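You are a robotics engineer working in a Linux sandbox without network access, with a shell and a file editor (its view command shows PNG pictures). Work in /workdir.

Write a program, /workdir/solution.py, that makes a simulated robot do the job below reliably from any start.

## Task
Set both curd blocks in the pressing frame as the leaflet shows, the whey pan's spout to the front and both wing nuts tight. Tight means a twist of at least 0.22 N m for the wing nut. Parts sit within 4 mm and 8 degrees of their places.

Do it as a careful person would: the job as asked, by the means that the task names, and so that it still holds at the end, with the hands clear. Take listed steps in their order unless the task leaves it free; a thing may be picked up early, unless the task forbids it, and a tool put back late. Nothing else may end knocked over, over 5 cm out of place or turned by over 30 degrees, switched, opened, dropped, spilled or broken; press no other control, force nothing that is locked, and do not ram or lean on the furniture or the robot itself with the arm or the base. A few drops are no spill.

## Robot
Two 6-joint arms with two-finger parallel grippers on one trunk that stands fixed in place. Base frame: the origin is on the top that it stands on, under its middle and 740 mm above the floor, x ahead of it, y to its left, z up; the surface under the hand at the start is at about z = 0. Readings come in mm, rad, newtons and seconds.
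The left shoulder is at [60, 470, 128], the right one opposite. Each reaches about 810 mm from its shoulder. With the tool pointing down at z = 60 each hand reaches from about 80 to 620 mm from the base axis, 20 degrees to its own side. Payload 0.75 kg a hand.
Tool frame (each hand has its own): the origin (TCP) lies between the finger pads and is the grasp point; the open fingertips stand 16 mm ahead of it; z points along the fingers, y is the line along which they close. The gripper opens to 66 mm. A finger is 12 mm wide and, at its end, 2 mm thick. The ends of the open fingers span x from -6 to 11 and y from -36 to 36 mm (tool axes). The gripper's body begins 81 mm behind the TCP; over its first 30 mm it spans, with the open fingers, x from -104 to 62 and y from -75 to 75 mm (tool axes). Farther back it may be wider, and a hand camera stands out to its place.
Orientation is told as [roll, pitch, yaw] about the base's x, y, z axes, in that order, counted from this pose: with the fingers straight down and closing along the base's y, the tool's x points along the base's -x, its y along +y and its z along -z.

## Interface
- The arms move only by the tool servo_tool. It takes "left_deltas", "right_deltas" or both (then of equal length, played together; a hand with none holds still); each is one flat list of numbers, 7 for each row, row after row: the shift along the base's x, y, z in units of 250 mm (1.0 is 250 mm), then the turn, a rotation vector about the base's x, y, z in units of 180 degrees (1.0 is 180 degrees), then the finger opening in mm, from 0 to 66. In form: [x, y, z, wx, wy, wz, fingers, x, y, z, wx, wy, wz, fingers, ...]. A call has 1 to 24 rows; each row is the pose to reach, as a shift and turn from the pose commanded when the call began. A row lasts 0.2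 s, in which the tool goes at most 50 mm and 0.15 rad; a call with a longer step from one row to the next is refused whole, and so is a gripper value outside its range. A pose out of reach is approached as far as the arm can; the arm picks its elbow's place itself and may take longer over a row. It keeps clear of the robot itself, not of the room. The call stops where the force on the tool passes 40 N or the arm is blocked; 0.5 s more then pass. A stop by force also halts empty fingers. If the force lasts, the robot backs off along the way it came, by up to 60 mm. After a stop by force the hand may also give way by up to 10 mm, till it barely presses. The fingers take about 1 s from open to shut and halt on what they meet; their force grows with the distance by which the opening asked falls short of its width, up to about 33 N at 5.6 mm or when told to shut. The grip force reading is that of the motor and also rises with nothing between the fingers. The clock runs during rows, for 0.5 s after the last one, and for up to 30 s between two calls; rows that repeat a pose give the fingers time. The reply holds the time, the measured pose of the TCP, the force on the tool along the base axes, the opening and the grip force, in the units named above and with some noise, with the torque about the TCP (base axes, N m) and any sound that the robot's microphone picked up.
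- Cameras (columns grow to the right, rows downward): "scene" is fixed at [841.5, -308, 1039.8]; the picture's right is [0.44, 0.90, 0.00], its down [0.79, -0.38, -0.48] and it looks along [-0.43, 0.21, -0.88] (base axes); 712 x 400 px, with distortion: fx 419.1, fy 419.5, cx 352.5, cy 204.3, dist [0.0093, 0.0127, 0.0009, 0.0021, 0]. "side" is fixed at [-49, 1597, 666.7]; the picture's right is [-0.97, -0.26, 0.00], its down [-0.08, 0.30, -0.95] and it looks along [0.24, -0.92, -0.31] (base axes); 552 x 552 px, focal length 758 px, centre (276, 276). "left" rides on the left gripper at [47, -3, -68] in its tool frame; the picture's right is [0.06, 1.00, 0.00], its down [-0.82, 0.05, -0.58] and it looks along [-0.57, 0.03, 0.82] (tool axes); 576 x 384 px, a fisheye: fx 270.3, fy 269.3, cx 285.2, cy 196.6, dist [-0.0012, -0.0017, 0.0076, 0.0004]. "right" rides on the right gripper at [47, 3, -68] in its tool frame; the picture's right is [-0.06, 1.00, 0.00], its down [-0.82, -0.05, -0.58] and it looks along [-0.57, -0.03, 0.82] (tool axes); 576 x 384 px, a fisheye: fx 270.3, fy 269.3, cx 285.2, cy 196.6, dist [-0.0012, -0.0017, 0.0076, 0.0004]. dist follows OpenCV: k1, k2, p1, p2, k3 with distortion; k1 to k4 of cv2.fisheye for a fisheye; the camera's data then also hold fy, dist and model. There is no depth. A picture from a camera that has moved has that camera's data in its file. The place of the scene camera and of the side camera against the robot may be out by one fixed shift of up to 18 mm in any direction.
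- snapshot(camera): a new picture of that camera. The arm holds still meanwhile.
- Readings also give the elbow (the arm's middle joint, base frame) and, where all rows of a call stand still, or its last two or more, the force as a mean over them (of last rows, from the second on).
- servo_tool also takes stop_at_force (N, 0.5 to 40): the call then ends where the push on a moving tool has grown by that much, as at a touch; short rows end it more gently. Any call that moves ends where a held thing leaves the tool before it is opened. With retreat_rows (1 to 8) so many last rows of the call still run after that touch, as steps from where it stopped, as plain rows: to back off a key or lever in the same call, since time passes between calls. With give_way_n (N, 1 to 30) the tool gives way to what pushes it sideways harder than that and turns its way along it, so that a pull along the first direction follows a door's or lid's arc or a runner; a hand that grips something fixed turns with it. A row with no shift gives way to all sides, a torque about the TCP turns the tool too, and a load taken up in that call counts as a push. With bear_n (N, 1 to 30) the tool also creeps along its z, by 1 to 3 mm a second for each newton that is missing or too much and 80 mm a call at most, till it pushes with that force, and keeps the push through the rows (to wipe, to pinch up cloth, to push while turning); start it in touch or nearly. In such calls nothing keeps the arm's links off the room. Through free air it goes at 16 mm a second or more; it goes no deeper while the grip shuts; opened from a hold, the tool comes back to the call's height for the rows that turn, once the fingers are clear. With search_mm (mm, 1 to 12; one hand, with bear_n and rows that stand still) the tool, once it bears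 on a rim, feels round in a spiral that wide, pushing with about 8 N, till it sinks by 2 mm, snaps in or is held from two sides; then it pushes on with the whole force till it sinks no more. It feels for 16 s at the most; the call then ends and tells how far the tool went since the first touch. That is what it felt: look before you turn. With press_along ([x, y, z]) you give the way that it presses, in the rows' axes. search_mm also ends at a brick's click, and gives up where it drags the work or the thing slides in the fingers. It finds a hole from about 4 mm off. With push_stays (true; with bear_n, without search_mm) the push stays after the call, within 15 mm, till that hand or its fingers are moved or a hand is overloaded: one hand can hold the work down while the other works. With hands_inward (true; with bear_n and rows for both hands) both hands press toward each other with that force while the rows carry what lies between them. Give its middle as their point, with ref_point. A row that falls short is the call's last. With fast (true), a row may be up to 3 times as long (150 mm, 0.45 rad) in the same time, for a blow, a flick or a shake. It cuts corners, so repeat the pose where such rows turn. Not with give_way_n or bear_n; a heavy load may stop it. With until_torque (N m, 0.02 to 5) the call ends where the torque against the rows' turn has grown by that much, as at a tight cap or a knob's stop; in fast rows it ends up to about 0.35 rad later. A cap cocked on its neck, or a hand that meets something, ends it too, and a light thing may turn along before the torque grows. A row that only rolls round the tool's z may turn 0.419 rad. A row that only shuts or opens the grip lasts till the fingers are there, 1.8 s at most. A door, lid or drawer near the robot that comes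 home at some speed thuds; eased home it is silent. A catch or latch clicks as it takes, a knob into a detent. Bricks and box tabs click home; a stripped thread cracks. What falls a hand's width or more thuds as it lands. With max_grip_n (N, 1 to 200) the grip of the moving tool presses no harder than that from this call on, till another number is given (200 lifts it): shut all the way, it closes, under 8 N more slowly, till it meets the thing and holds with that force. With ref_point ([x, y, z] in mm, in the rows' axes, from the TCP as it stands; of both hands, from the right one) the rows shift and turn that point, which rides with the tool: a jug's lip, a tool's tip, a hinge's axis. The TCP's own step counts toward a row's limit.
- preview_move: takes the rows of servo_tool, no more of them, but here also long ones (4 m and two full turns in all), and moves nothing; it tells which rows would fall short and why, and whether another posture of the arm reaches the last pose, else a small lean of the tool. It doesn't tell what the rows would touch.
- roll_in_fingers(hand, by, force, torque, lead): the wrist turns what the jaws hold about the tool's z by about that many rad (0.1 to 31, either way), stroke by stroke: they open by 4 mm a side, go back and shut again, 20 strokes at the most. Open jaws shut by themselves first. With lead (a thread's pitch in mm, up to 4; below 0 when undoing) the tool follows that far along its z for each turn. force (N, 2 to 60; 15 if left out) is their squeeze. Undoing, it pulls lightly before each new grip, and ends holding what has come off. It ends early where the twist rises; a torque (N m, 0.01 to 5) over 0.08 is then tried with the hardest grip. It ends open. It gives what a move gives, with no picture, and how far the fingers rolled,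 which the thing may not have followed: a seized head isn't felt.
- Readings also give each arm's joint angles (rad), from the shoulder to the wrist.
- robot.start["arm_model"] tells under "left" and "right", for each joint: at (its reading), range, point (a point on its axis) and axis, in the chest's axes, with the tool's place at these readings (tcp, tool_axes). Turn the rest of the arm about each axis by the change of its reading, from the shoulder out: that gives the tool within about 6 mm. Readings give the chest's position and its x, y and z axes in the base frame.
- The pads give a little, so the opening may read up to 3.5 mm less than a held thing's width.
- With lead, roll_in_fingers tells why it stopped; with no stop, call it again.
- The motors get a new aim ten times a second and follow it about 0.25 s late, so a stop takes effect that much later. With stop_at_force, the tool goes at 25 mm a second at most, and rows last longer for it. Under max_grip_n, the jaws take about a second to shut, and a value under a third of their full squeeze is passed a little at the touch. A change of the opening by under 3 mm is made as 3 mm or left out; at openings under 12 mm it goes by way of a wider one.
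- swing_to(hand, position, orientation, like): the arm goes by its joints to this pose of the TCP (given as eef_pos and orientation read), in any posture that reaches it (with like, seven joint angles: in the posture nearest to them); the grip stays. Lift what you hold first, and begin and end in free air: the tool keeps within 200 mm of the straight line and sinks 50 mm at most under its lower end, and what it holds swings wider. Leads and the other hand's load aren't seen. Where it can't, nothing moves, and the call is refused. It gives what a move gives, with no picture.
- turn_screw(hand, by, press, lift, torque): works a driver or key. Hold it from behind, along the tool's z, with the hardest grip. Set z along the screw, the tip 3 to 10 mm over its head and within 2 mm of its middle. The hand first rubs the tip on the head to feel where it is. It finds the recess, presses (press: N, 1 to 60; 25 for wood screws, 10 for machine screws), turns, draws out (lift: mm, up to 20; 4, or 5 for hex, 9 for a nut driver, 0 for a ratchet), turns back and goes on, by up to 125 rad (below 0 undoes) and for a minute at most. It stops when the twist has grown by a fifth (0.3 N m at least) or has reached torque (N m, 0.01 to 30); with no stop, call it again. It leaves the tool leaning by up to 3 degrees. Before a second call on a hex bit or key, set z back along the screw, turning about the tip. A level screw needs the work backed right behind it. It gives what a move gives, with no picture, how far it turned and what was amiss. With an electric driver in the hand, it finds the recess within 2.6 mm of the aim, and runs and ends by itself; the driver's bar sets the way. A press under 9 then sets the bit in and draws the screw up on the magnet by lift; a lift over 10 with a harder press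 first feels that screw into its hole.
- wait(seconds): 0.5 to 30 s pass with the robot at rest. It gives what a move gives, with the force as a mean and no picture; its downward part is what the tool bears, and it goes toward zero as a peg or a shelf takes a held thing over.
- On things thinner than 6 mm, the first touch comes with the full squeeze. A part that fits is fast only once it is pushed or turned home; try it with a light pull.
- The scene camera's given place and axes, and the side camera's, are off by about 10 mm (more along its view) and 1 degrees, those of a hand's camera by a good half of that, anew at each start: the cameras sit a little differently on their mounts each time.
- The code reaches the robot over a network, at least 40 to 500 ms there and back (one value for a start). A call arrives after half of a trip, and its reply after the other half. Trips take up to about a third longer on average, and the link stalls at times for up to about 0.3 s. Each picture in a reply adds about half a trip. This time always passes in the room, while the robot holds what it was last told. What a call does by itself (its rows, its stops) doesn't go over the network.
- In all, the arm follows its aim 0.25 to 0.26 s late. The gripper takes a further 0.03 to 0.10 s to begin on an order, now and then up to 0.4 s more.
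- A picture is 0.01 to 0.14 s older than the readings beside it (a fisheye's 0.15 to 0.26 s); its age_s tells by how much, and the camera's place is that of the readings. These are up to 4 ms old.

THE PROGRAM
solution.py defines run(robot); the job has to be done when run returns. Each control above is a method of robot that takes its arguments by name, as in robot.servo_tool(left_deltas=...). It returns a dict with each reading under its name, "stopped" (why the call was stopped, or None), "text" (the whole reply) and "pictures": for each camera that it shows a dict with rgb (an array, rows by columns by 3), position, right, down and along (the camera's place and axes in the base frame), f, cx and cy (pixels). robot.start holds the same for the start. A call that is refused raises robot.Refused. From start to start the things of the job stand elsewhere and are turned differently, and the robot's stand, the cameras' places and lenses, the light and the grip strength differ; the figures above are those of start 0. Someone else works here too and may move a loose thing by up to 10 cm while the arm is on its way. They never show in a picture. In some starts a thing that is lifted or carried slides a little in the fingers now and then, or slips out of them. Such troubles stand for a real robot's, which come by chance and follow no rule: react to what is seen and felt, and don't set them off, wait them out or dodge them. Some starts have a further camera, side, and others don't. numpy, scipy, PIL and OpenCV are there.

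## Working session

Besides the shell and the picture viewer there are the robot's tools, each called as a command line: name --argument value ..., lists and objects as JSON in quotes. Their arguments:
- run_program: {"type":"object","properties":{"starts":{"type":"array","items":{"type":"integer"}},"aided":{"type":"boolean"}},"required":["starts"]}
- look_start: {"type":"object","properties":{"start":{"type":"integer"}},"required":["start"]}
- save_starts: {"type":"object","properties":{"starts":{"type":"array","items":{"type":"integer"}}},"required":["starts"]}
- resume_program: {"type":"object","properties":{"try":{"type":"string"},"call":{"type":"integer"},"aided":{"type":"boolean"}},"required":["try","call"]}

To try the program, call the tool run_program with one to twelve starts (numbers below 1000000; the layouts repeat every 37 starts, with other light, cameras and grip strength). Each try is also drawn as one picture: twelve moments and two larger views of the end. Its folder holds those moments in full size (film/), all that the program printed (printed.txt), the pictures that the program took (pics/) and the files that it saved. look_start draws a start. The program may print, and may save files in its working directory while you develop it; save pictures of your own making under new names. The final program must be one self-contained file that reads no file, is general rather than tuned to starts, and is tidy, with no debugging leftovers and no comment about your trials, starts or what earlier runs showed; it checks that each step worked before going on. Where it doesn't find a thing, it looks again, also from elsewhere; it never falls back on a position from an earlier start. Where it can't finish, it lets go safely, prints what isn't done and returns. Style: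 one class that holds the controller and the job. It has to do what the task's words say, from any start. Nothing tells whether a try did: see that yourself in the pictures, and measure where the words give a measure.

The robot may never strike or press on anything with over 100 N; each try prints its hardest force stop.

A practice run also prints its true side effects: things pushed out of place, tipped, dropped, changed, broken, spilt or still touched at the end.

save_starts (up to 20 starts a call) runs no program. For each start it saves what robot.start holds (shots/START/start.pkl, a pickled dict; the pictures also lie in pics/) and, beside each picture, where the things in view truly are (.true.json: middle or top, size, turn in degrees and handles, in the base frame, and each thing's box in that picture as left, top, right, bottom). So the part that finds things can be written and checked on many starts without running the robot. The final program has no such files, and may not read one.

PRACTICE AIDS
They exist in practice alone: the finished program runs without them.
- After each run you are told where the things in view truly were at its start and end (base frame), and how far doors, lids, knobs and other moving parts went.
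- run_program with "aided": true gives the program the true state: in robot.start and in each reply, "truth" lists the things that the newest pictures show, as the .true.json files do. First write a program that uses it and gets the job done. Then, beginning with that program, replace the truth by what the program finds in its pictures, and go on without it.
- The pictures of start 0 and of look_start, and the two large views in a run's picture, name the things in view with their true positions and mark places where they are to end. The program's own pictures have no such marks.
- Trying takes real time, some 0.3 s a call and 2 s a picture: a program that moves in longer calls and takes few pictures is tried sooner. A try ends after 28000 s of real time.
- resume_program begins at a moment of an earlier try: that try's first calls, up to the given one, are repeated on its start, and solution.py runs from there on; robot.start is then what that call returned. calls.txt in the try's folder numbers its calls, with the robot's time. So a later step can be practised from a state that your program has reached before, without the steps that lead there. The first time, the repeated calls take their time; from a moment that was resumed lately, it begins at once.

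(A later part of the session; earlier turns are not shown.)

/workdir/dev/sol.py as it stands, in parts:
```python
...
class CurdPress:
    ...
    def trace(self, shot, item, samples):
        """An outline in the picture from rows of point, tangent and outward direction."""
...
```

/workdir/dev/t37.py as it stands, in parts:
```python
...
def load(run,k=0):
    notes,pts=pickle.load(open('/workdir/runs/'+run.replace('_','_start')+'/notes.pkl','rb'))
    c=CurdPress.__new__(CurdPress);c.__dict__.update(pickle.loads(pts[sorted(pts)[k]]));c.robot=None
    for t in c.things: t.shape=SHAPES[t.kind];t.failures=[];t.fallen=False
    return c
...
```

run_program --starts '[64,65,66,67,70,74,75,76,79,86,93,98]'

```text
start 64: the program ran to its end; ended at 1255 s after 707 calls; force stops 0; side effects: none; picture: runs/039_start64/film.png
truly, at the start (base frame, mm): whey pan middle [161.0, 162.0, 9.0], turned -78.0 degrees; mould guide middle [321.0, 186.0, 15.0], turned -110.0 degrees; baby mould middle [657.0, -380.0, 33.0], turned 60.0 degrees; curd block middle [332.0, -239.0, 23.0], turned -75.0 degrees; mould follower middle [244.0, -320.0, 18.0], turned 2.0 degrees; press spring middle [349.0, -330.0, 20.0], turned -114.0 degrees; spring pad middle [466.0, 448.0, 9.0], turned -15.0 degrees; baby mould middle [436.0, -487.0, 33.0], turned -127.0 degrees; curd block middle [454.0, -347.0, 23.0], turned 43.0 degrees; mould follower middle [225.0, -418.0, 18.0], turned 155.0 degrees; press spring middle [452.0, -220.0, 20.0], turned -160.0 degrees; spring pad middle [364.0, 364.0, 9.0], turned -63.0 degrees; pressing bar middle [515.0, 254.0, 9.0], turned -87.0 degrees; wing nut middle [239.0, -195.0, 13.0], turned -58.0 degrees; wing nut middle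 [136.0, -294.0, 13.0], turned -106.0 degrees; leaflet middle [675.0, -69.0, 133.0], turned -88.0 degrees
truly, at the end (base frame, mm): whey pan middle [352.0, -40.0, 29.0], turned -90.0 degrees; mould guide middle [368.0, -40.0, 39.0], turned 90.0 degrees; baby mould middle [369.0, -88.0, 57.0], turned 1.0 degrees; curd block middle [370.0, -89.0, 51.0], turned -56.0 degrees; mould follower middle [368.0, 8.0, 92.0], turned 17.0 degrees; press spring middle [370.0, -87.0, 106.0], turned -98.0 degrees; spring pad middle [368.0, 10.0, 127.0], turned -45.0 degrees; baby mould middle [367.0, 8.0, 57.0], turned -68.0 degrees; curd block middle [366.0, 7.0, 51.0], turned 88.0 degrees; mould follower middle [369.0, -88.0, 92.0], turned -176.0 degrees; press spring middle [368.0, 9.0, 106.0], turned -144.0 degrees; spring pad middle [370.0, -86.0, 127.0], turned 87.0 degrees; pressing bar middle [371.0, -40.0, 146.0], turned 90.0 degrees; wing nut middle [370.0, -148.0, 167.0], turned -1.0 degrees; wing nut middle [370.0, 68.0, 167.0], turned 91.0 degrees

start 65: the program ran to its end; ended at 1214 s after 666 calls; force stops 0; side effects: none; picture: runs/039_start65/film.png
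truly, at the start (base frame, mm): whey pan middle [187.0, 276.0, 9.0], turned -78.0 degrees; mould guide middle [356.0, 280.0, 15.0], turned -90.0 degrees; baby mould middle [457.0, -131.0, 33.0], turned -179.0 degrees; curd block middle [382.0, -197.0, 23.0], turned -100.0 degrees; mould follower middle [250.0, -490.0, 18.0], turned -90.0 degrees; press spring middle [212.0, -195.0, 20.0], turned 52.0 degrees; spring pad middle [108.0, 78.0, 9.0], turned -58.0 degrees; baby mould middle [444.0, -407.0, 33.0], turned -106.0 degrees; curd block middle [293.0, -200.0, 23.0], turned 78.0 degrees; mould follower middle [500.0, -310.0, 18.0], turned 21.0 degrees; press spring middle [366.0, -427.0, 20.0], turned -125.0 degrees; spring pad middle [208.0, 448.0, 9.0], turned -11.0 degrees; pressing bar middle [480.0, 89.0, 9.0], turned 91.0 degrees; wing nut middle [204.0, -113.0, 13.0], turned 78.0 degrees; wing nut middle [149.0, -247.0, 13.0], turned -99.0 degrees; leaflet middle [627.0, 10.0, 133.0], turned -89.0 degrees
truly, at the end (base frame, mm): whey pan middle [304.0, 9.0, 29.0], turned -90.0 degrees; mould guide middle [320.0, 9.0, 39.0], turned -90.0 degrees; baby mould middle [321.0, 58.0, 57.0], turned -149.0 degrees; curd block middle [320.0, -38.0, 51.0], turned -86.0 degrees; mould follower middle [320.0, -37.0, 92.0], turned -31.0 degrees; press spring middle [321.0, 59.0, 106.0], turned 66.0 degrees; spring pad middle [320.0, 59.0, 127.0], turned -118.0 degrees; baby mould middle [320.0, -38.0, 57.0], turned -77.0 degrees; curd block middle [320.0, 57.0, 51.0], turned 95.0 degrees; mould follower middle [320.0, 58.0, 92.0], turned 66.0 degrees; press spring middle [320.0, -36.0, 106.0], turned -84.0 degrees; spring pad middle [320.0, -36.0, 127.0],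 turned 155.0 degrees; pressing bar middle [320.0, 10.0, 146.0], turned 90.0 degrees; wing nut middle [320.0, 118.0, 167.0], turned -90.0 degrees; wing nut middle [320.0, -98.0, 167.0], turned 19.0 degrees

start 66: the program ran to its end; ended at 1424 s after 827 calls; force stops 0; side effects: none; picture: runs/039_start66/film.png
truly, at the start (base frame, mm): whey pan middle [193.0, 243.0, 9.0], turned -40.0 degrees; mould guide middle [362.0, 283.0, 15.0], turned 94.0 degrees; baby mould middle [224.0, -118.0, 33.0], turned -145.0 degrees; curd block middle [332.0, -186.0, 23.0], turned -81.0 degrees; mould follower middle [444.0, -63.0, 18.0], turned -71.0 degrees; press spring middle [214.0, -293.0, 20.0], turned 120.0 degrees; spring pad middle [339.0, 428.0, 9.0], turned 175.0 degrees; baby mould middle [449.0, -209.0, 33.0], turned 156.0 degrees; curd block middle [419.0, -290.0, 23.0], turned -94.0 degrees; mould follower middle [315.0, -409.0, 18.0], turned -5.0 degrees; press spring middle [422.0, -471.0, 20.0], turned -103.0 degrees; spring pad middle [406.0, 445.0, 9.0], turned 97.0 degrees; pressing bar middle [482.0, 261.0, 9.0], turned 89.0 degrees; wing nut middle [242.0, -223.0, 13.0], turned -79.0 degrees; wing nut middle [146.0, -279.0, 13.0], turned -119.0 degrees; leaflet middle [635.0, 4.0, 133.0], turned -90.0 degrees
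truly, at the end (base frame, mm): whey pan middle [303.0, 9.0, 29.0], turned -90.0 degrees; mould guide middle [319.0, 10.0, 39.0], turned 90.0 degrees; baby mould middle [320.0, 59.0, 57.0], turned -147.0 degrees; curd block middle [320.0, -38.0, 51.0], turned -64.0 degrees; mould follower middle [320.0, 59.0, 92.0], turned -42.0 degrees; press spring middle [321.0, 59.0, 106.0], turned 132.0 degrees; spring pad middle [319.0, -37.0, 127.0], turned 161.0 degrees; baby mould middle [320.0, -38.0, 57.0], turned 144.0 degrees; curd block middle [320.0, 60.0, 51.0], turned -50.0 degrees; mould follower middle [320.0, -37.0, 92.0], turned 39.0 degrees; press spring middle [319.0, -37.0, 106.0], turned -47.0 degrees; spring pad middle [321.0, 59.0, 127.0], turned 38.0 degrees; pressing bar middle [321.0, 9.0, 146.0], turned 90.0 degrees; wing nut middle [320.0, -98.0, 167.0], turned -27.0 degrees; wing nut middle [320.0, 118.0, 167.0], turned 87.0 degrees

start 67: the program ran to its end; ended at 1383 s after 783 calls; force stops 0; side effects: none; picture: runs/039_start67/film.png
truly, at the start (base frame, mm): whey pan middle [285.0, 286.0, 9.0], turned -90.0 degrees; mould guide middle [398.0, 334.0, 15.0], turned 90.0 degrees; baby mould middle [610.0, -330.0, 33.0], turned 133.0 degrees; curd block middle [323.0, -121.0, 23.0], turned -71.0 degrees; mould follower middle [176.0, 122.0, 18.0], turned -148.0 degrees; press spring middle [150.0, -356.0, 20.0], turned -161.0 degrees; spring pad middle [99.0, 242.0, 9.0], turned 48.0 degrees; baby mould middle [527.0, -65.0, 33.0], turned 163.0 degrees; curd block middle [396.0, -269.0, 23.0], turned 150.0 degrees; mould follower middle [254.0, -27.0, 18.0], turned -157.0 degrees; press spring middle [433.0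, -193.0, 20.0], turned 58.0 degrees; spring pad middle [341.0, 565.0, 9.0], turned 129.0 degrees; pressing bar middle [505.0, 150.0, 9.0], turned 85.0 degrees; wing nut middle [170.0, -41.0, 13.0], turned -106.0 degrees; wing nut middle [307.0, -297.0, 13.0], turned -100.0 degrees
truly, at the end (base frame, mm): whey pan middle [352.0, 60.0, 29.0], turned -90.0 degrees; mould guide middle [369.0, 61.0, 39.0], turned 91.0 degrees; baby mould middle [369.0, 108.0, 57.0], turned 179.0 degrees; curd block middle [371.0, 11.0, 51.0], turned -22.0 degrees; mould follower middle [370.0, 11.0, 92.0], turned -133.0 degrees; press spring middle [369.0, 11.0, 106.0], turned 64.0 degrees; spring pad middle [370.0, 108.0, 127.0], turned 79.0 degrees; baby mould middle [370.0, 12.0, 57.0], turned 73.0 degrees; curd block middle [369.0, 109.0, 51.0], turned -132.0 degrees; mould follower middle [370.0, 108.0, 92.0], turned -126.0 degrees; press spring middle [370.0, 107.0, 106.0], turned -32.0 degrees; spring pad middle [369.0, 12.0, 127.0], turned 85.0 degrees; pressing bar middle [370.0, 60.0, 146.0], turned 90.0 degrees; wing nut middle [370.0, 168.0, 167.0], turned 99.0 degrees; wing nut middle [370.0, -48.0, 167.0], turned 15.0 degrees

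start 70: the program ran to its end; ended at 1316 s after 704 calls; force stops 0; side effects: none; picture: runs/039_start70/film.png
truly, at the start (base frame, mm): whey pan middle [165.0, 196.0, 9.0], turned -93.0 degrees; mould guide middle [445.0, 292.0, 15.0], turned -78.0 degrees; baby mould middle [518.0, -4.0, 33.0], turned -170.0 degrees; curd block middle [380.0, -147.0, 23.0], turned -111.0 degrees; mould follower middle [258.0, -310.0, 18.0], turned -105.0 degrees; press spring middle [162.0, -373.0, 20.0], turned -105.0 degrees; spring pad middle [253.0, 501.0, 9.0], turned -143.0 degrees; baby mould middle [489.0, -313.0, 33.0], turned -60.0 degrees; curd block middle [393.0, -291.0, 23.0], turned -78.0 degrees; mould follower middle [262.0, -65.0, 18.0], turned -75.0 degrees; press spring middle [353.0, -393.0, 20.0], turned -55.0 degrees; spring pad middle [335.0, 497.0, 9.0], turned 87.0 degrees; pressing bar middle [544.0, 394.0, 9.0], turned -90.0 degrees; wing nut middle [160.0, -138.0, 13.0], turned -115.0 degrees; wing nut middle [331.0, -233.0, 13.0], turned -102.0 degrees
truly, at the end (base frame, mm): whey pan middle [353.0, 60.0, 29.0], turned -90.0 degrees; mould guide middle [370.0, 60.0, 39.0], turned -90.0 degrees; baby mould middle [369.0, 107.0, 57.0], turned -79.0 degrees; curd block middle [370.0, 11.0, 51.0], turned -89.0 degrees; mould follower middle [369.0, 12.0, 92.0], turned 135.0 degrees; press spring middle [370.0, 108.0, 106.0], turned 90.0 degrees; spring pad middle [369.0, 12.0, 127.0], turned 111.0 degrees; baby mould middle [370.0, 13.0, 57.0], turned 135.0 degrees; curd block middle [369.0, 108.0, 51.0], turned 3.0 degrees; mould follower middle [370.0, 108.0, 92.0], turned 31.0 degrees; press spring middle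 [369.0, 12.0, 106.0], turned -145.0 degrees; spring pad middle [369.0, 109.0, 127.0], turned 42.0 degrees; pressing bar middle [369.0, 60.0, 146.0], turned -90.0 degrees; wing nut middle [370.0, -48.0, 167.0], turned -31.0 degrees; wing nut middle [370.0, 168.0, 167.0], turned 99.0 degrees

start 74: the program ran to its end; ended at 1279 s after 673 calls; force stops 0; side effects: none; picture: runs/039_start74/film.png
truly, at the start (base frame, mm): whey pan middle [269.0, 236.0, 9.0], turned -96.0 degrees; mould guide middle [424.0, 214.0, 15.0], turned 63.0 degrees; baby mould middle [462.0, -181.0, 33.0], turned 122.0 degrees; curd block middle [348.0, -289.0, 23.0], turned -72.0 degrees; mould follower middle [678.0, -317.0, 18.0], turned -125.0 degrees; press spring middle [270.0, -559.0, 20.0], turned 52.0 degrees; spring pad middle [258.0, -12.0, 9.0], turned 103.0 degrees; baby mould middle [503.0, -342.0, 33.0], turned -9.0 degrees; curd block middle [425.0, -328.0, 23.0], turned -92.0 degrees; mould follower middle [150.0, -351.0, 18.0], turned 15.0 degrees; press spring middle [439.0, -410.0, 20.0], turned 47.0 degrees; spring pad middle [281.0, 426.0, 9.0], turned -151.0 degrees; pressing bar middle [469.0, 384.0, 9.0], turned 2.0 degrees; wing nut middle [218.0, -244.0, 13.0], turned -81.0 degrees; wing nut middle [266.0, -344.0, 13.0], turned -109.0 degrees; leaflet middle [664.0, 49.0, 133.0], turned -95.0 degrees
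truly, at the end (base frame, mm): whey pan middle [352.0, -40.0, 29.0], turned -90.0 degrees; mould guide middle [370.0, -39.0, 39.0], turned -90.0 degrees; baby mould middle [371.0, -88.0, 57.0], turned 153.0 degrees; curd block middle [371.0, -87.0, 51.0], turned -58.0 degrees; mould follower middle [370.0, 8.0, 92.0], turned -78.0 degrees; press spring middle [370.0, 9.0, 106.0], turned 128.0 degrees; spring pad middle [369.0, 9.0, 127.0], turned 89.0 degrees; baby mould middle [370.0, 7.0, 57.0], turned 19.0 degrees; curd block middle [372.0, 7.0, 51.0], turned -45.0 degrees; mould follower middle [371.0, -87.0, 92.0], turned -16.0 degrees; press spring middle [371.0, -87.0, 106.0], turned 94.0 degrees; spring pad middle [370.0, -87.0, 127.0], turned -13.0 degrees; pressing bar middle [370.0, -39.0, 146.0], turned 90.0 degrees; wing nut middle [370.0, 68.0, 167.0], turned 91.0 degrees; wing nut middle [370.0, -148.0, 167.0], turned 10.0 degrees

start 75: the program ran to its end; ended at 1528 s after 863 calls; force stops 0; side effects: none; picture: runs/039_start75/film.png
truly, at the start (base frame, mm): whey pan middle [257.0, 140.0, 9.0], turned -106.0 degrees; mould guide middle [423.0, 239.0, 15.0], turned -101.0 degrees; baby mould middle [328.0, -337.0, 33.0], turned 87.0 degrees; curd block middle [497.0, -235.0, 23.0], turned -121.0 degrees; mould follower middle [231.0, -458.0, 18.0], turned 85.0 degrees; press spring middle [343.0, -571.0, 20.0], turned -125.0 degrees; spring pad middle [210.0, 433.0, 9.0], turned -17.0 degrees; baby mould middle [410.0, -468.0, 33.0], turned 42.0 degrees; curd block middle [412.0, -376.0, 23.0], turned -102.0 degrees; mould follower middle [506.0, -46.0, 18.0], turned -40.0 degrees; press spring middle [239.0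, -69.0, 20.0], turned 18.0 degrees; spring pad middle [431.0, 407.0, 9.0], turned 114.0 degrees; pressing bar middle [524.0, 184.0, 9.0], turned -95.0 degrees; wing nut middle [172.0, -203.0, 13.0], turned -83.0 degrees; wing nut middle [144.0, -296.0, 13.0], turned 128.0 degrees; leaflet middle [689.0, -59.0, 133.0], turned -89.0 degrees
truly, at the end (base frame, mm): whey pan middle [354.0, -40.0, 29.0], turned -90.0 degrees; mould guide middle [370.0, -40.0, 39.0], turned -90.0 degrees; baby mould middle [370.0, -89.0, 57.0], turned 104.0 degrees; curd block middle [369.0, -88.0, 51.0], turned -84.0 degrees; mould follower middle [371.0, -88.0, 92.0], turned 130.0 degrees; press spring middle [370.0, -88.0, 106.0], turned -50.0 degrees; spring pad middle [370.0, -88.0, 127.0], turned 129.0 degrees; baby mould middle [370.0, 8.0, 57.0], turned 103.0 degrees; curd block middle [370.0, 7.0, 51.0], turned -59.0 degrees; mould follower middle [370.0, 8.0, 92.0], turned -25.0 degrees; press spring middle [370.0, 9.0, 106.0], turned 22.0 degrees; spring pad middle [370.0, 10.0, 127.0], turned 40.0 degrees; pressing bar middle [370.0, -40.0, 146.0], turned -90.0 degrees; wing nut middle [370.0, -148.0, 167.0], turned 9.0 degrees; wing nut middle [370.0, 68.0, 167.0], turned -89.0 degrees

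start 76: the program ran to its end; ended at 1412 s after 690 calls; force stops 0; side effects: none; picture: runs/039_start76/film.png
truly, at the start (base frame, mm): whey pan middle [293.0, 230.0, 9.0], turned -90.0 degrees; mould guide middle [493.0, 210.0, 15.0], turned -89.0 degrees; baby mould middle [419.0, -386.0, 33.0], turned 77.0 degrees; curd block middle [314.0, -284.0, 23.0], turned -94.0 degrees; mould follower middle [196.0, -30.0, 18.0], turned 157.0 degrees; press spring middle [295.0, -194.0, 20.0], turned 129.0 degrees; spring pad middle [193.0, 325.0, 9.0], turned -119.0 degrees; baby mould middle [500.0, -477.0, 33.0], turned 152.0 degrees; curd block middle [438.0, -295.0, 23.0], turned -100.0 degrees; mould follower middle [405.0, -567.0, 18.0], turned -85.0 degrees; press spring middle [205.0, -434.0, 20.0], turned 109.0 degrees; spring pad middle [275.0, 4.0, 9.0], turned 85.0 degrees; pressing bar middle [481.0, 386.0, 9.0], turned -170.0 degrees; wing nut middle [171.0, -199.0, 13.0], turned -108.0 degrees; wing nut middle [237.0, -271.0, 13.0], turned -43.0 degrees; leaflet middle [630.0, -119.0, 133.0], turned -80.0 degrees
truly, at the end (base frame, mm): whey pan middle [354.0, -40.0, 29.0], turned -90.0 degrees; mould guide middle [370.0, -40.0, 39.0], turned 89.0 degrees; baby mould middle [369.0, -88.0, 57.0], turned 106.0 degrees; curd block middle [370.0, 7.0, 51.0], turned -63.0 degrees; mould follower middle [370.0, 9.0, 92.0], turned 140.0 degrees; press spring middle [371.0, 9.0, 106.0], turned 114.0 degrees; spring pad middle [369.0, -88.0, 127.0], turned 60.0 degrees; baby mould middle [370.0, 8.0, 57.0], turned -148.0 degrees; curd block middle [368.0, -90.0, 51.0], turned -70.0 degrees; mould follower middle [370.0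, -88.0, 92.0], turned -11.0 degrees; press spring middle [370.0, -88.0, 106.0], turned -161.0 degrees; spring pad middle [370.0, 10.0, 127.0], turned 55.0 degrees; pressing bar middle [371.0, -40.0, 146.0], turned -90.0 degrees; wing nut middle [370.0, -148.0, 167.0], turned 9.0 degrees; wing nut middle [370.0, 68.0, 167.0], turned 89.0 degrees

start 79: the program ran to its end; ended at 1389 s after 770 calls; force stops 1, the hardest at 40 N; side effects: none; picture: runs/039_start79/film.png
truly, at the start (base frame, mm): whey pan middle [327.0, 351.0, 9.0], turned -95.0 degrees; mould guide middle [196.0, 129.0, 15.0], turned 158.0 degrees; baby mould middle [454.0, -424.0, 33.0], turned -2.0 degrees; curd block middle [362.0, -148.0, 23.0], turned -106.0 degrees; mould follower middle [467.0, -141.0, 18.0], turned -72.0 degrees; press spring middle [280.0, -236.0, 20.0], turned 17.0 degrees; spring pad middle [165.0, 367.0, 9.0], turned -180.0 degrees; baby mould middle [127.0, -346.0, 33.0], turned 64.0 degrees; curd block middle [377.0, -268.0, 23.0], turned -65.0 degrees; mould follower middle [653.0, -245.0, 18.0], turned 99.0 degrees; press spring middle [670.0, -167.0, 20.0], turned -133.0 degrees; spring pad middle [305.0, 522.0, 9.0], turned -135.0 degrees; pressing bar middle [508.0, 296.0, 9.0], turned -103.0 degrees; wing nut middle [231.0, -35.0, 13.0], turned 131.0 degrees; wing nut middle [277.0, -140.0, 13.0], turned 82.0 degrees; leaflet middle [676.0, 81.0, 133.0], turned -90.0 degrees
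truly, at the end (base frame, mm): whey pan middle [354.0, 60.0, 29.0], turned -90.0 degrees; mould guide middle [370.0, 60.0, 39.0], turned -90.0 degrees; baby mould middle [370.0, 107.0, 57.0], turned -2.0 degrees; curd block middle [370.0, 11.0, 51.0], turned -88.0 degrees; mould follower middle [370.0, 12.0, 92.0], turned -177.0 degrees; press spring middle [370.0, 11.0, 106.0], turned -118.0 degrees; spring pad middle [370.0, 12.0, 127.0], turned 35.0 degrees; baby mould middle [370.0, 12.0, 57.0], turned 170.0 degrees; curd block middle [370.0, 108.0, 51.0], turned 11.0 degrees; mould follower middle [369.0, 107.0, 92.0], turned 131.0 degrees; press spring middle [370.0, 108.0, 106.0], turned -119.0 degrees; spring pad middle [370.0, 109.0, 127.0], turned 166.0 degrees; pressing bar middle [370.0, 61.0, 146.0], turned -90.0 degrees; wing nut middle [370.0, 168.0, 167.0], turned -80.0 degrees; wing nut middle [370.0, -48.0, 167.0], turned 158.0 degrees

start 86: the program ran to its end; ended at 1321 s after 718 calls; force stops 0; side effects: none; picture: runs/039_start86/film.png
truly, at the start (base frame, mm): whey pan middle [279.0, 220.0, 9.0], turned -98.0 degrees; mould guide middle [425.0, 185.0, 15.0], turned -87.0 degrees; baby mould middle [322.0, -375.0, 33.0], turned 106.0 degrees; curd block middle [332.0, -294.0, 23.0], turned -83.0 degrees; mould follower middle [509.0, -29.0, 18.0], turned -60.0 degrees; press spring middle [295.0, -220.0, 20.0], turned -36.0 degrees; spring pad middle [117.0, 6.0, 9.0], turned 123.0 degrees; baby mould middle [551.0, -481.0, 33.0], turned 159.0 degrees; curd block middle [414.0, -365.0, 23.0], turned -87.0 degrees; mould follower middle [272.0, -26.0, 18.0], turned 134.0 degrees; press spring middle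 [324.0, -449.0, 20.0], turned -61.0 degrees; spring pad middle [458.0, 355.0, 9.0], turned -14.0 degrees; pressing bar middle [528.0, 195.0, 9.0], turned -93.0 degrees; wing nut middle [143.0, -204.0, 13.0], turned -112.0 degrees; wing nut middle [238.0, -233.0, 13.0], turned -82.0 degrees
truly, at the end (base frame, mm): whey pan middle [354.0, -41.0, 29.0], turned -90.0 degrees; mould guide middle [371.0, -41.0, 39.0], turned 89.0 degrees; baby mould middle [373.0, 6.0, 57.0], turned 135.0 degrees; curd block middle [373.0, 8.0, 51.0], turned -69.0 degrees; mould follower middle [370.0, -88.0, 92.0], turned -120.0 degrees; press spring middle [370.0, -89.0, 106.0], turned -66.0 degrees; spring pad middle [370.0, -89.0, 127.0], turned -177.0 degrees; baby mould middle [370.0, -88.0, 57.0], turned -171.0 degrees; curd block middle [369.0, -88.0, 51.0], turned -58.0 degrees; mould follower middle [373.0, 8.0, 92.0], turned -180.0 degrees; press spring middle [372.0, 8.0, 106.0], turned -2.0 degrees; spring pad middle [372.0, 8.0, 127.0], turned -43.0 degrees; pressing bar middle [371.0, -41.0, 146.0], turned -90.0 degrees; wing nut middle [370.0, 68.0, 167.0], turned 91.0 degrees; wing nut middle [370.0, -148.0, 167.0], turned 8.0 degrees

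start 93: the program ran to its end; ended at 1674 s after 762 calls; force stops 0; side effects: none; picture: runs/039_start93/film.png
truly, at the start (base frame, mm): whey pan middle [260.0, 296.0, 9.0], turned -101.0 degrees; mould guide middle [443.0, 234.0, 15.0], turned -65.0 degrees; baby mould middle [520.0, -255.0, 33.0], turned 115.0 degrees; curd block middle [394.0, -198.0, 23.0], turned -60.0 degrees; mould follower middle [244.0, 43.0, 18.0], turned -92.0 degrees; press spring middle [216.0, -347.0, 20.0], turned 70.0 degrees; spring pad middle [282.0, 488.0, 9.0], turned 94.0 degrees; baby mould middle [691.0, -349.0, 33.0], turned 17.0 degrees; curd block middle [418.0, -342.0, 23.0], turned -92.0 degrees; mould follower middle [289.0, -379.0, 18.0], turned -177.0 degrees; press spring middle [628.0, -278.0, 20.0], turned 67.0 degrees; spring pad middle [444.0, 471.0, 9.0], turned 142.0 degrees; pressing bar middle [551.0, 279.0, 9.0], turned -90.0 degrees; wing nut middle [175.0, -140.0, 13.0], turned 22.0 degrees; wing nut middle [240.0, -232.0, 13.0], turned -91.0 degrees
truly, at the end (base frame, mm): whey pan middle [353.0, 11.0, 29.0], turned -90.0 degrees; mould guide middle [369.0, 10.0, 39.0], turned -90.0 degrees; baby mould middle [368.0, 58.0, 57.0], turned 145.0 degrees; curd block middle [367.0, 57.0, 51.0], turned -16.0 degrees; mould follower middle [369.0, 59.0, 92.0], turned -77.0 degrees; press spring middle [369.0, -37.0, 106.0], turned 130.0 degrees; spring pad middle [369.0, 60.0, 127.0], turned 34.0 degrees; baby mould middle [370.0, -39.0, 57.0], turned -13.0 degrees; curd block middle [371.0, -38.0, 51.0], turned -44.0 degrees; mould follower middle [369.0, -38.0, 92.0], turned -133.0 degrees; press spring middle [369.0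, 59.0, 106.0], turned 111.0 degrees; spring pad middle [369.0, -37.0, 127.0], turned 129.0 degrees; pressing bar middle [369.0, 11.0, 146.0], turned -90.0 degrees; wing nut middle [370.0, 118.0, 167.0], turned 51.0 degrees; wing nut middle [370.0, -98.0, 167.0], turned 12.0 degrees

start 98: the program ran to its end; ended at 1307 s after 746 calls; force stops 0; side effects: none; picture: runs/039_start98/film.png
truly, at the start (base frame, mm): whey pan middle [294.0, 255.0, 9.0], turned -90.0 degrees; mould guide middle [474.0, 333.0, 15.0], turned 130.0 degrees; baby mould middle [531.0, -264.0, 33.0], turned 78.0 degrees; curd block middle [402.0, -211.0, 23.0], turned -120.0 degrees; mould follower middle [171.0, 21.0, 18.0], turned -89.0 degrees; press spring middle [626.0, -336.0, 20.0], turned 45.0 degrees; spring pad middle [152.0, 353.0, 9.0], turned 73.0 degrees; baby mould middle [510.0, -149.0, 33.0], turned 138.0 degrees; curd block middle [431.0, -317.0, 23.0], turned -128.0 degrees; mould follower middle [201.0, -372.0, 18.0], turned -163.0 degrees; press spring middle [404.0, -517.0, 20.0], turned 47.0 degrees; spring pad middle [132.0, 152.0, 9.0], turned -19.0 degrees; pressing bar middle [479.0, 76.0, 9.0], turned 121.0 degrees; wing nut middle [341.0, -306.0, 13.0], turned -125.0 degrees; wing nut middle [133.0, -283.0, 13.0], turned -52.0 degrees
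truly, at the end (base frame, mm): whey pan middle [354.0, -40.0, 29.0], turned -90.0 degrees; mould guide middle [371.0, -41.0, 39.0], turned -90.0 degrees; baby mould middle [370.0, 7.0, 57.0], turned 107.0 degrees; curd block middle [368.0, -87.0, 51.0], turned -56.0 degrees; mould follower middle [371.0, 8.0, 92.0], turned -120.0 degrees; press spring middle [371.0, 8.0, 106.0], turned 88.0 degrees; spring pad middle [371.0, -86.0, 127.0], turned -107.0 degrees; baby mould middle [370.0, -88.0, 57.0], turned 77.0 degrees; curd block middle [369.0, 7.0, 51.0], turned -102.0 degrees; mould follower middle [371.0, -88.0, 92.0], turned -149.0 degrees; press spring middle [371.0, -87.0, 106.0], turned 106.0 degrees; spring pad middle [370.0, 9.0, 127.0], turned 10.0 degrees; pressing bar middle [370.0, -40.0, 146.0], turned 90.0 degrees; wing nut middle [370.0, -148.0, 167.0], turned 9.0 degrees; wing nut middle [370.0, 68.0, 167.0], turned 91.0 degrees
```

```bash
cd /workdir; cat dev/rec.py; cat dev/ex5.py; cat runs/039_start64/printed.txt | head; ls runs/039_start64; cat dev/tr.sh; cat dev/t31.py
```

```text
import pickle, traceback
class Recorder:
    def __init__(s,robot): s.r=robot;s.start=robot.start;s.Refused=robot.Refused;s.log=[('start',{},robot.start)]
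    def __getattr__(s,name):
        def call(**kw):
            rep=getattr(s.r,name)(**kw);s.log.append((name,kw,rep));return rep
        return call
    def save(s):
        for n,kw,rep in s.log:
            for c,p in list(rep.get('pictures',{}).items()):
                if 'rgb' in p: rep['pictures'][c]={**p,'rgb':cv2.imencode('.png',p['rgb'])[1]}
        pickle.dump(s.log,open('log.pkl','wb'))
import time as _time
np.set_printoptions(precision=1,suppress=True,linewidth=200)
LINES=[]
def say(*a): LINES.append(' '.join(str(x) for x in a))
NOTES=[]
def both(*a): say(*a)
def note(t): NOTES.append(t)
class Dev(CurdPress):
    k=0;first=0;cur=None
    def n(s): return s.first+len(s.robot.log)-1
    def survey(s):
        if not s.first: super().survey();both(s.n(),'frame',s.pose_of(s.frame)[:2,3],'%.0f'%np.degrees(heading(s.pose_of(s.frame))))
    def look(s,arm,watched=None,elsewhere=None):
        shot=super().look(arm,watched,elsewhere);s.mark(shot,watched);return shot
    def mark(s,shot,watched):
        s.robot.notes[s.n()]=dict(state=s.state.copy(),poses=[(t.kind,s.pose_of(t)) for t in s.known()],cam=s.pose_of(shot.arm.camera),tool=s.pose_of(shot.arm),
            out=[(o.item.kind,o.support,s.linearise(shot,o)[0].astype(np.float32),o.found.astype(np.float32),o.normals.astype(np.float32),o.score.astype(np.float32)) for o in shot.seen.values()])
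        txt='';w=watched or (s.cur and s.cur.thing)
        if w:
            txt='%s sup %.2f'%(w.kind,s.support(shot,w))
            if s.cur and s.cur.thing is w:
                T=inverse(s.seat_pose(s.cur.seat))@s.pose_of(w);txt+=' rel %s lean %.1f yaw %.1f'%(T[:3,3],np.degrees(lean(T)),np.degrees(wrapped(heading(T),np.pi)))
                if s.cur.arm.load: d=difference(s.local_pose(w),inverse(s.cur.arm.grip.tool));txt+=' inhand %s %s'%(-d[:3],-np.degrees(d[3:]))
        tr=[t for t in s.robot.log[-1][2].get('truth',()) if w and w.kind=='bar' and t['name']=='pressing bar']
        if tr:
            c0=s.pose_of(s.frame)[:2,3];c0=np.array([220,-90])+50*np.round((c0-(220,-90))/50);txt='ERR %s '%((inverse(s.pose_of(s.frame))@s.pose_of(w))[:3,3]+(0,0,9)-(np.array(tr[0]['centre'])-(*c0,0)))+txt
        say('  ',s.n(),'look',shot.arm.side[0],txt,'|',' '.join('%s%.0f'%(o.item.kind[:2],o.support*100) for o in shot.seen.values()))
    def try_patch(s,shot,thing,spots):
        old=None if thing.base is None else s.pose_of(thing)[:3,3];r=super().try_patch(shot,thing,spots)
        if r and old is not None: (both if s.cur else say)(s.n(),'refound',thing.kind,old,'->',s.pose_of(thing)[:3,3],'lean %.0f'%np.degrees(lean(s.pose_of(thing))))
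        return r
    def glide(s,arm,goal,pace=12,**k):
        r=super().glide(arm,goal,pace,**k);d=difference(s.pose_of(arm),goal)
        say('  ',s.n(),'glide err',d[:3],np.degrees(d[3:]),'F',arm.force,'w',arm.opening,r or '');return r
    def roll(s,arm,angle,opening,*a,**k):
        r=super().roll(arm,angle,opening,*a,**k)
        say('  ',s.n(),'roll q6 %.3f'%arm.joints[5],a,'tool',(inverse(s.pose_of(s.frame))@s.pose_of(arm))[:3,3],'F',arm.force,'T %.2f %.2f %.2f'%tuple(arm.torque),'w',arm.opening,r);return r
    def take_readings(s,rep):
        super().take_readings(rep)
        ex=[l for l in rep.get('text','').split('\n') if not l.startswith(('left_','right_','chest','clock','left joints allow','right joints allow','stops so far'))]
        if ex: (say if 'torque grew' in str(ex) else both)(s.n(),'TEXT',' / '.join(ex)[:330])
    def set_fingers(s,arm,opening,**k):
        r=super().set_fingers(arm,opening,**k);say('  ',s.n(),'fingers',opening,'->',arm.opening,'F',arm.force);return r
    def take(s,plan):
        s.cur=plan;say(s.n(),'TAKE',plan.thing.kind,plan.arm.side,'tilt %.0f cost %.1f'%(np.degrees(lean(plan.grip.tool@DOWNWARD)),plan.cost),'relay' if plan.seat.on is None else '','lean %.0f to %.0f'%(np.degrees(lean(s.pose_of(plan.thing))),np.degrees(lean(plan.seat.place))),s.pose_of(plan.thing)[:3,3])
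        r=super().take(plan)
        if not r: both(s.n(),'take failed',plan.thing.kind)
        return r
    def put(s,plan):
        s.cur=plan;say(s.n(),'PUT',(plan.arm.leads[1:3]*1e3).ravel());r=super().put(plan)
        if not r: both(s.n(),'put failed',plan.thing.kind)
        return r
    def release(s,arm,seat):
        k=arm.load.kind;r=super().release(arm,seat)
        if not r: both(s.n(),'not seated',k)
        return r
    def catch_thread(s,plan):
        r=super().catch_thread(plan)
        if not r: both(s.n(),'not caught')
        return r
    def stroke(s,arm,step):
        r=super().stroke(arm,step)
        if r: both(s.n(),'tight',arm.side,'gap %.1f'%(s.local_pose(s.nut)[2,3]-BAR_TOP))
        return r
    def shows_curd(s,shot,seat):
        r=super().shows_curd(shot,seat);shot.seen={};say('  ',s.n(),'shows curd',r);return r
    def lose(s,thing): both(s.n(),'LOST',thing.kind,s.pose_of(thing)[:3,3]);super().lose(thing)
    def install(s,kind,*a,**k):
        s.k+=1
        if s.k<=len(s.installed): return s.installed[s.k-1]
        s.checkpoint(kind);return super().install(kind,*a,**k)
    def tighten(s,nut):
        if nut.tight and not all(t.tight for t in s.things if t.kind=='nut'): return
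        s.checkpoint('tighten');s.nut=nut;s.cur=Record(thing=nut,arm=nut.arm,seat=Record(on=s.frame,place=shift(0,np.sign(nut.base[1,3])*STUD_Y,STUD_TOP-3)));return super().tighten(nut)
    def sinks_home(s,plan):
        r=super().sinks_home(plan)
        if not r: both(s.n(),'held up',plan.thing.kind)
        return r
    def checkpoint(s,tag):
        d={k:v for k,v in s.__dict__.items() if k not in('robot','cur','k','first')};s.robot.points[s.n()]=pickle.dumps(d);say(s.n(),'CHECKPOINT',tag)
RESUME=None
def make(r):
    if RESUME is None: return Dev(r)
    import base64,zlib
    c=Dev.__new__(Dev);c.__dict__.update(pickle.loads(zlib.decompress(base64.b64decode(RESUME[1]))));c.robot=r;c.first=RESUME[0]
    for t in c.things: t.shape=SHAPES[t.kind];t.tight=bool(getattr(t,'tight',0))
    if 'upgrade' in globals(): upgrade(c)
    return c
def run(robot):
    r=Recorder(robot);r.notes={};r.points={};c=make(r);t0=_time.process_time()
    try: c.run()
    except Exception: print(traceback.format_exc()[-400:]);say(traceback.format_exc())
    c.checkpoint('end');print('calls',c.n(),'cpu %.0f'%(_time.process_time()-t0),len(c.installed),sum(t.tight for t in c.things))
    open('trace.txt','w').write('\n'.join(LINES));pickle.dump((r.notes,r.points),open('notes.pkl','wb'));r.save()
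calls.txt
film
film.png
pics
printed.txt
solution.py
#!/bin/bash
# tr.sh run_start from to [width]
awk -v a=$2 -v b=$3 '{n=$1+0} n>=a&&n<=b' /workdir/runs/${1/_/_start}/trace.txt | sed 's/stops so far: [^/]*//; s/  */ /g; s/\[ /[/g; s/ \]/]/g' | grep -v 'TEXT *$' | cut -c1-${4:-150}
# per move statistics
import sys,glob,re
for d in sorted(glob.glob('/workdir/runs/'+sys.argv[1]+'*'),key=lambda d:int(d.split('start')[1])):
    L=open(d+'/trace.txt').read().split('\n');out=[];cur=None
    def flush(n):
        if cur: out.append('%s%s%s%s(%s):%d%s'%('~'*cur['relay'],cur['k'][:2],cur['a'][0].upper(),cur['t'] if cur['t']!='0' else '',cur['c'],n-cur['n'],cur['f']))
    for l in L:
        m=re.match(r'(\d+) TAKE (\w+) (\w+) tilt (\d+) cost ([\d.]+)',l)
        if m: flush(int(m[1]));cur=dict(n=int(m[1]),k=m[2],a=m[3],t=m[4],c=m[5],relay='relay' in l,f='')
        m=re.match(r'(\d+) CHECKPOINT (tighten|end)',l)
        if m: flush(int(m[1]));cur=None
        if cur:
            for key,ch in(('take failed','T'),('put failed','P'),('not seated','S'),('LOST','L'),('not caught','C'),('passed its limit','F'),('out of reach','R')):
                if key in l and ch not in cur['f'][-1:]: cur['f']+=ch
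        if re.match(r'\d+ tight',l): out.append('TIGHT')
    print(d.split('start')[1]+':',' '.join(out))
```

View /workdir/runs/039_start64/film.png

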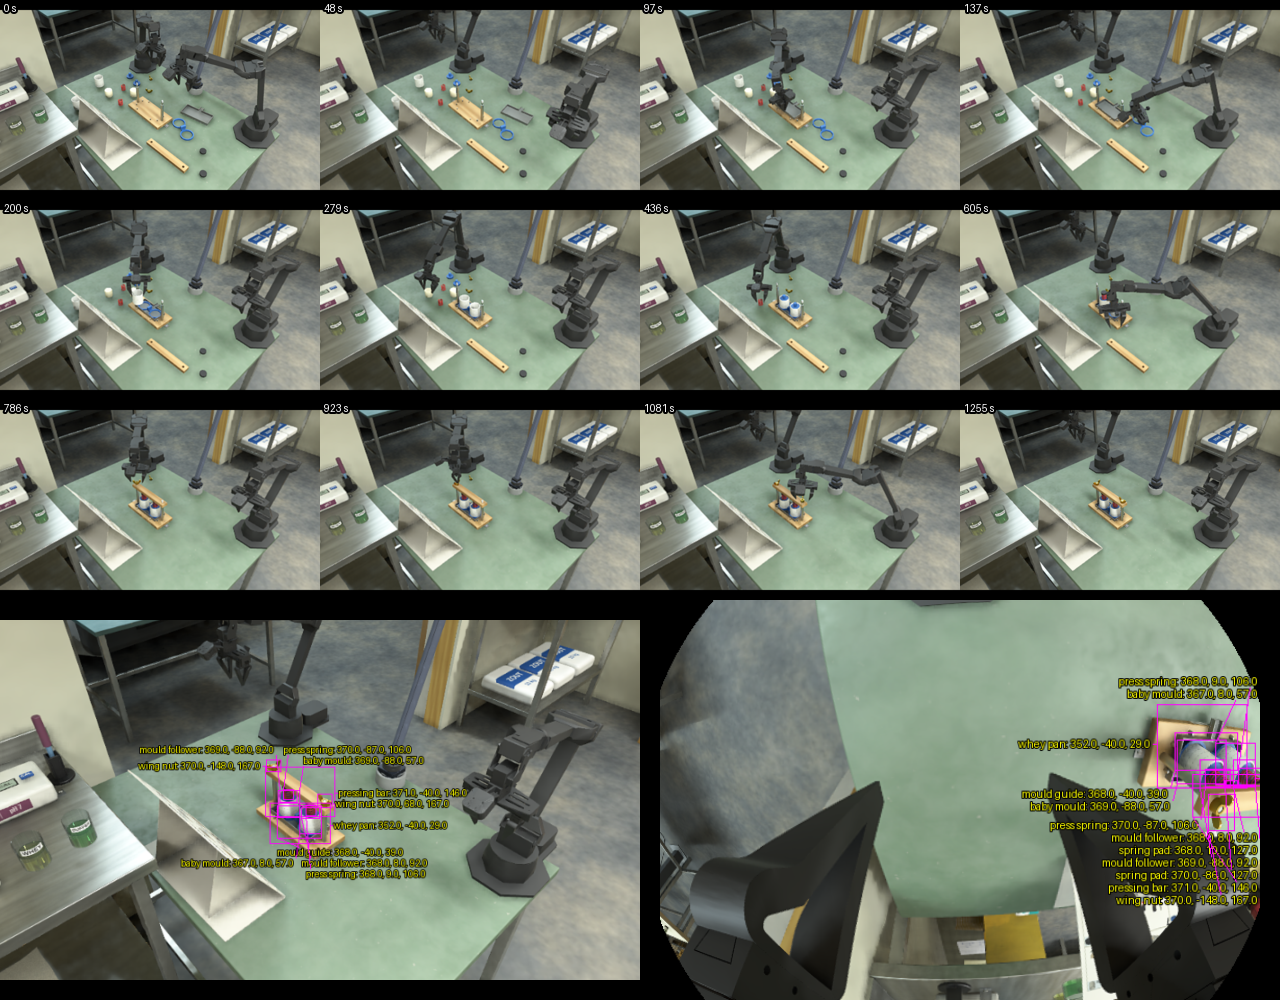

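```bash
cd /workdir/dev; export OPENBLAS_NUM_THREADS=1; cat > t66.py <<'E'
# estimated offsets of the stack from its nominal places, at each checkpoint
import sys,glob,pickle,re,numpy as np
np.set_printoptions(precision=1,suppress=True,linewidth=220)
def off(poses,kind):
    F=[p for k,p in poses if k=='frame'][0];r=[]
    for k,p in poses:
        if k==kind:
            T=np.linalg.inv(F)@p;x,y,z=T[:3,3]
            if abs(x)<10 and abs(y)<60 and z>15: r.append((y,x,y-(0 if kind in('pan','guide') else 48*np.sign(y))))
    return [a[1:] for a in sorted(r)]
for d in sorted(glob.glob('/workdir/runs/'+sys.argv[1]+'*'),key=lambda d:int(d.split('start')[1])):
    notes,pts=pickle.load(open(d+'/notes.pkl','rb'))
    cps=[(int(m[1]),m[2]) for l in open(d+'/trace.txt') for m in [re.match(r'(\d+) CHECKPOINT (\w+)',l)] if m]
    ks=sorted(notes);row=[]
    for kind in('pan','guide','mould'):
        s=[]
        for i,(n,tag) in enumerate(cps):
            if i in {'pan':(1,2,4,6,8,12,13),'guide':(2,4,6,8,12,13),'mould':(4,6,8,12,13)}[kind]:
                k=[k for k in ks if k<=n][-1];o=off(notes[k]['poses'],kind)
                s.append('/'.join('%.1f,%.1f'%a for a in o))
        row.append(kind[0]+': '+' '.join(s))
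    print(d.split('start')[1],' | '.join(row[:2]));print('      ',row[2])
E
python t66.py 038
```

```text
50 p: 0.3,0.4 0.1,0.5 -0.2,0.6 -0.0,0.8 -0.3,0.5 -0.5,0.6 -0.1,0.6 | g: -1.1,-0.2 -1.1,-0.3 -1.3,-0.5 -1.8,-0.3 -2.2,0.6 -1.9,0.2
       m: -0.9,-0.6/-0.9,-0.6 -1.1,-0.9/-1.2,-0.7 -2.4,-0.5/-1.7,-0.5 -1.3,0.6/-2.3,-0.2 -1.2,0.6/-2.4,0.3
51 p: 0.5,0.2 0.3,-0.1 0.4,-0.2 0.4,-0.1 0.3,-0.0 0.5,0.4 1.3,0.9 | g: 0.5,-0.4 0.4,-0.6 -0.1,-0.6 -0.6,-0.9 -0.3,-0.3 -0.1,-0.7
       m: 0.4,1.1/-0.1,0.3 0.1,0.7/-0.9,-0.6 -0.3,0.1/-1.4,-1.4 -0.2,0.6/-1.2,-1.5 0.2,0.3/-0.8,-1.0
52 p: 0.6,-0.8 0.9,-0.5 0.6,0.7 0.7,0.5 0.4,0.5 0.5,0.4 1.2,0.7 | g: 0.4,-0.9 -0.1,-0.5 -0.3,0.8 0.4,1.3 0.2,1.0 -0.1,1.0
       m: -0.4,1.5/-0.1,-0.3 -0.6,1.9/-0.5,0.1 -0.8,1.7/-0.4,-0.1 -0.9,1.5/-0.6,0.1 -1.1,1.6/-1.4,-0.3
53 p: -0.3,-0.8 -0.5,-0.1 -0.4,-0.1 -0.4,-0.0 -0.3,-0.2 -0.4,-0.1 -0.1,-0.2 | g: -0.2,-0.2 0.0,0.1 0.4,0.8 0.4,1.0 -0.3,1.0 0.0,0.8
       m: 1.2,1.4/0.0,-0.1 1.0,1.1/-0.2,0.1 0.5,2.7/-0.0,-0.1 0.1,2.6/-0.2,-0.3 0.5,2.4/-0.0,-0.1
54 p: 0.6,-0.6 1.4,-0.7 0.3,0.2 0.8,0.6 0.4,0.0 0.4,-0.2 1.0,-0.1 | g: 0.7,-0.8 0.8,-0.5 0.2,-0.9 -0.4,-0.9 -0.1,-1.3 -0.2,-1.2
       m: 0.3,-0.3/0.2,-0.5 0.2,-0.2/-1.1,-0.3 -0.7,-1.0/-1.1,0.3 -0.7,-1.0/-0.9,0.1 -0.8,-0.8/-1.0,-0.1
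55 p: -0.1,-0.6 0.7,-0.5 0.1,0.1 0.1,0.2 -0.0,0.4 0.1,0.1 0.6,0.5 | g: 0.5,-0.3 0.3,-0.7 0.1,0.3 0.2,1.0 0.2,0.9 0.4,0.6
       m: -0.4,0.4/0.8,-0.0 -0.8,0.7/0.5,-0.1 0.3,1.3/0.2,-0.1 0.8,0.4/0.4,-0.3 0.9,0.9/0.4,-0.5
57 p: 0.4,0.4 0.4,0.7 0.2,1.5 0.3,1.4 0.2,0.7 0.2,0.6 0.8,0.7 | g: 0.9,-0.3 0.7,-0.0 0.1,-0.2 0.9,0.2 0.3,-0.4 0.0,-0.3
       m: -0.5,0.6/0.2,-0.4 -0.6,0.6/-0.4,-0.6 -0.0,-0.5/-0.4,-1.5 0.3,-0.3/-0.6,-1.3 0.1,-0.1/-1.0,-1.8
58 p: 0.1,-0.3 -0.1,-0.9 -0.0,-1.0 -0.0,-0.5 -0.0,-0.7 -0.0,-1.2 -0.1,-1.1 | g: -0.2,-0.2 -0.4,-0.0 -0.5,-0.5 -1.1,-1.0 -0.7,-1.0 -0.6,-0.7
       m: -0.5,0.8/-0.3,0.3 -0.3,0.4/-1.1,-1.2 -0.0,0.2/-1.4,-2.7 0.1,0.1/-1.0,-2.3 0.4,0.0/-0.9,-1.9
59 p: 0.8,-0.4 0.5,-0.1 0.3,0.8 0.3,0.9 0.3,0.9 0.5,1.0 1.1,1.6 | g: 0.3,-0.1 0.3,0.8 0.1,0.9 0.3,0.8 -0.1,1.3 0.4,0.9
       m: -0.0,0.3/0.5,1.7 -0.1,-0.0/0.9,1.4 0.1,-0.4/0.6,0.3 0.4,-0.2/0.6,-0.5 1.0,0.1/0.2,-0.3
60 p: 0.8,-0.4 0.5,0.1 0.5,0.2 0.4,0.3 0.4,0.2 0.4,0.1 0.9,0.9 | g: 0.8,1.1 0.3,0.6 0.3,0.1 -0.3,-1.1 -0.9,-0.5 -0.2,-0.6
       m: 0.1,0.4/0.5,-0.0 -0.1,-0.1/0.2,-0.5 -1.4,-1.2/0.1,-1.0 -1.1,-0.8/-0.1,-1.3 -1.5,-0.9/-0.4,-1.0
62 p: -0.1,-0.2 0.0,-0.6 -0.1,-0.2 -0.0,0.0 0.0,-0.2 0.1,-0.2 0.9,0.5 | g: 0.9,-0.1 0.2,-0.1 0.1,-1.0 -0.1,-1.5 -0.2,-1.5 -0.3,-1.3
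       m: 0.2,-0.4/0.7,-1.0 -0.2,-1.3/0.1,-1.7 -1.5,-1.4/-0.1,-2.5 -1.4,-1.4/-0.3,-1.8 -1.9,-0.9/-0.8,-2.1
63 p: -0.4,-0.1 -0.5,-0.7 -0.5,-0.6 -0.5,-0.9 -0.5,-0.8 -0.3,-0.1 0.1,-0.4 | g: 0.5,0.1 0.3,0.2 0.1,0.5 -0.9,0.4 -1.4,0.7 -1.2,0.5
       m: 0.7,0.7/-0.3,0.4 1.0,0.6/-1.1,0.2 -0.9,0.9/-1.5,-0.4 -1.0,1.6/-1.9,0.7 -0.2,1.2/-2.0,0.2
```

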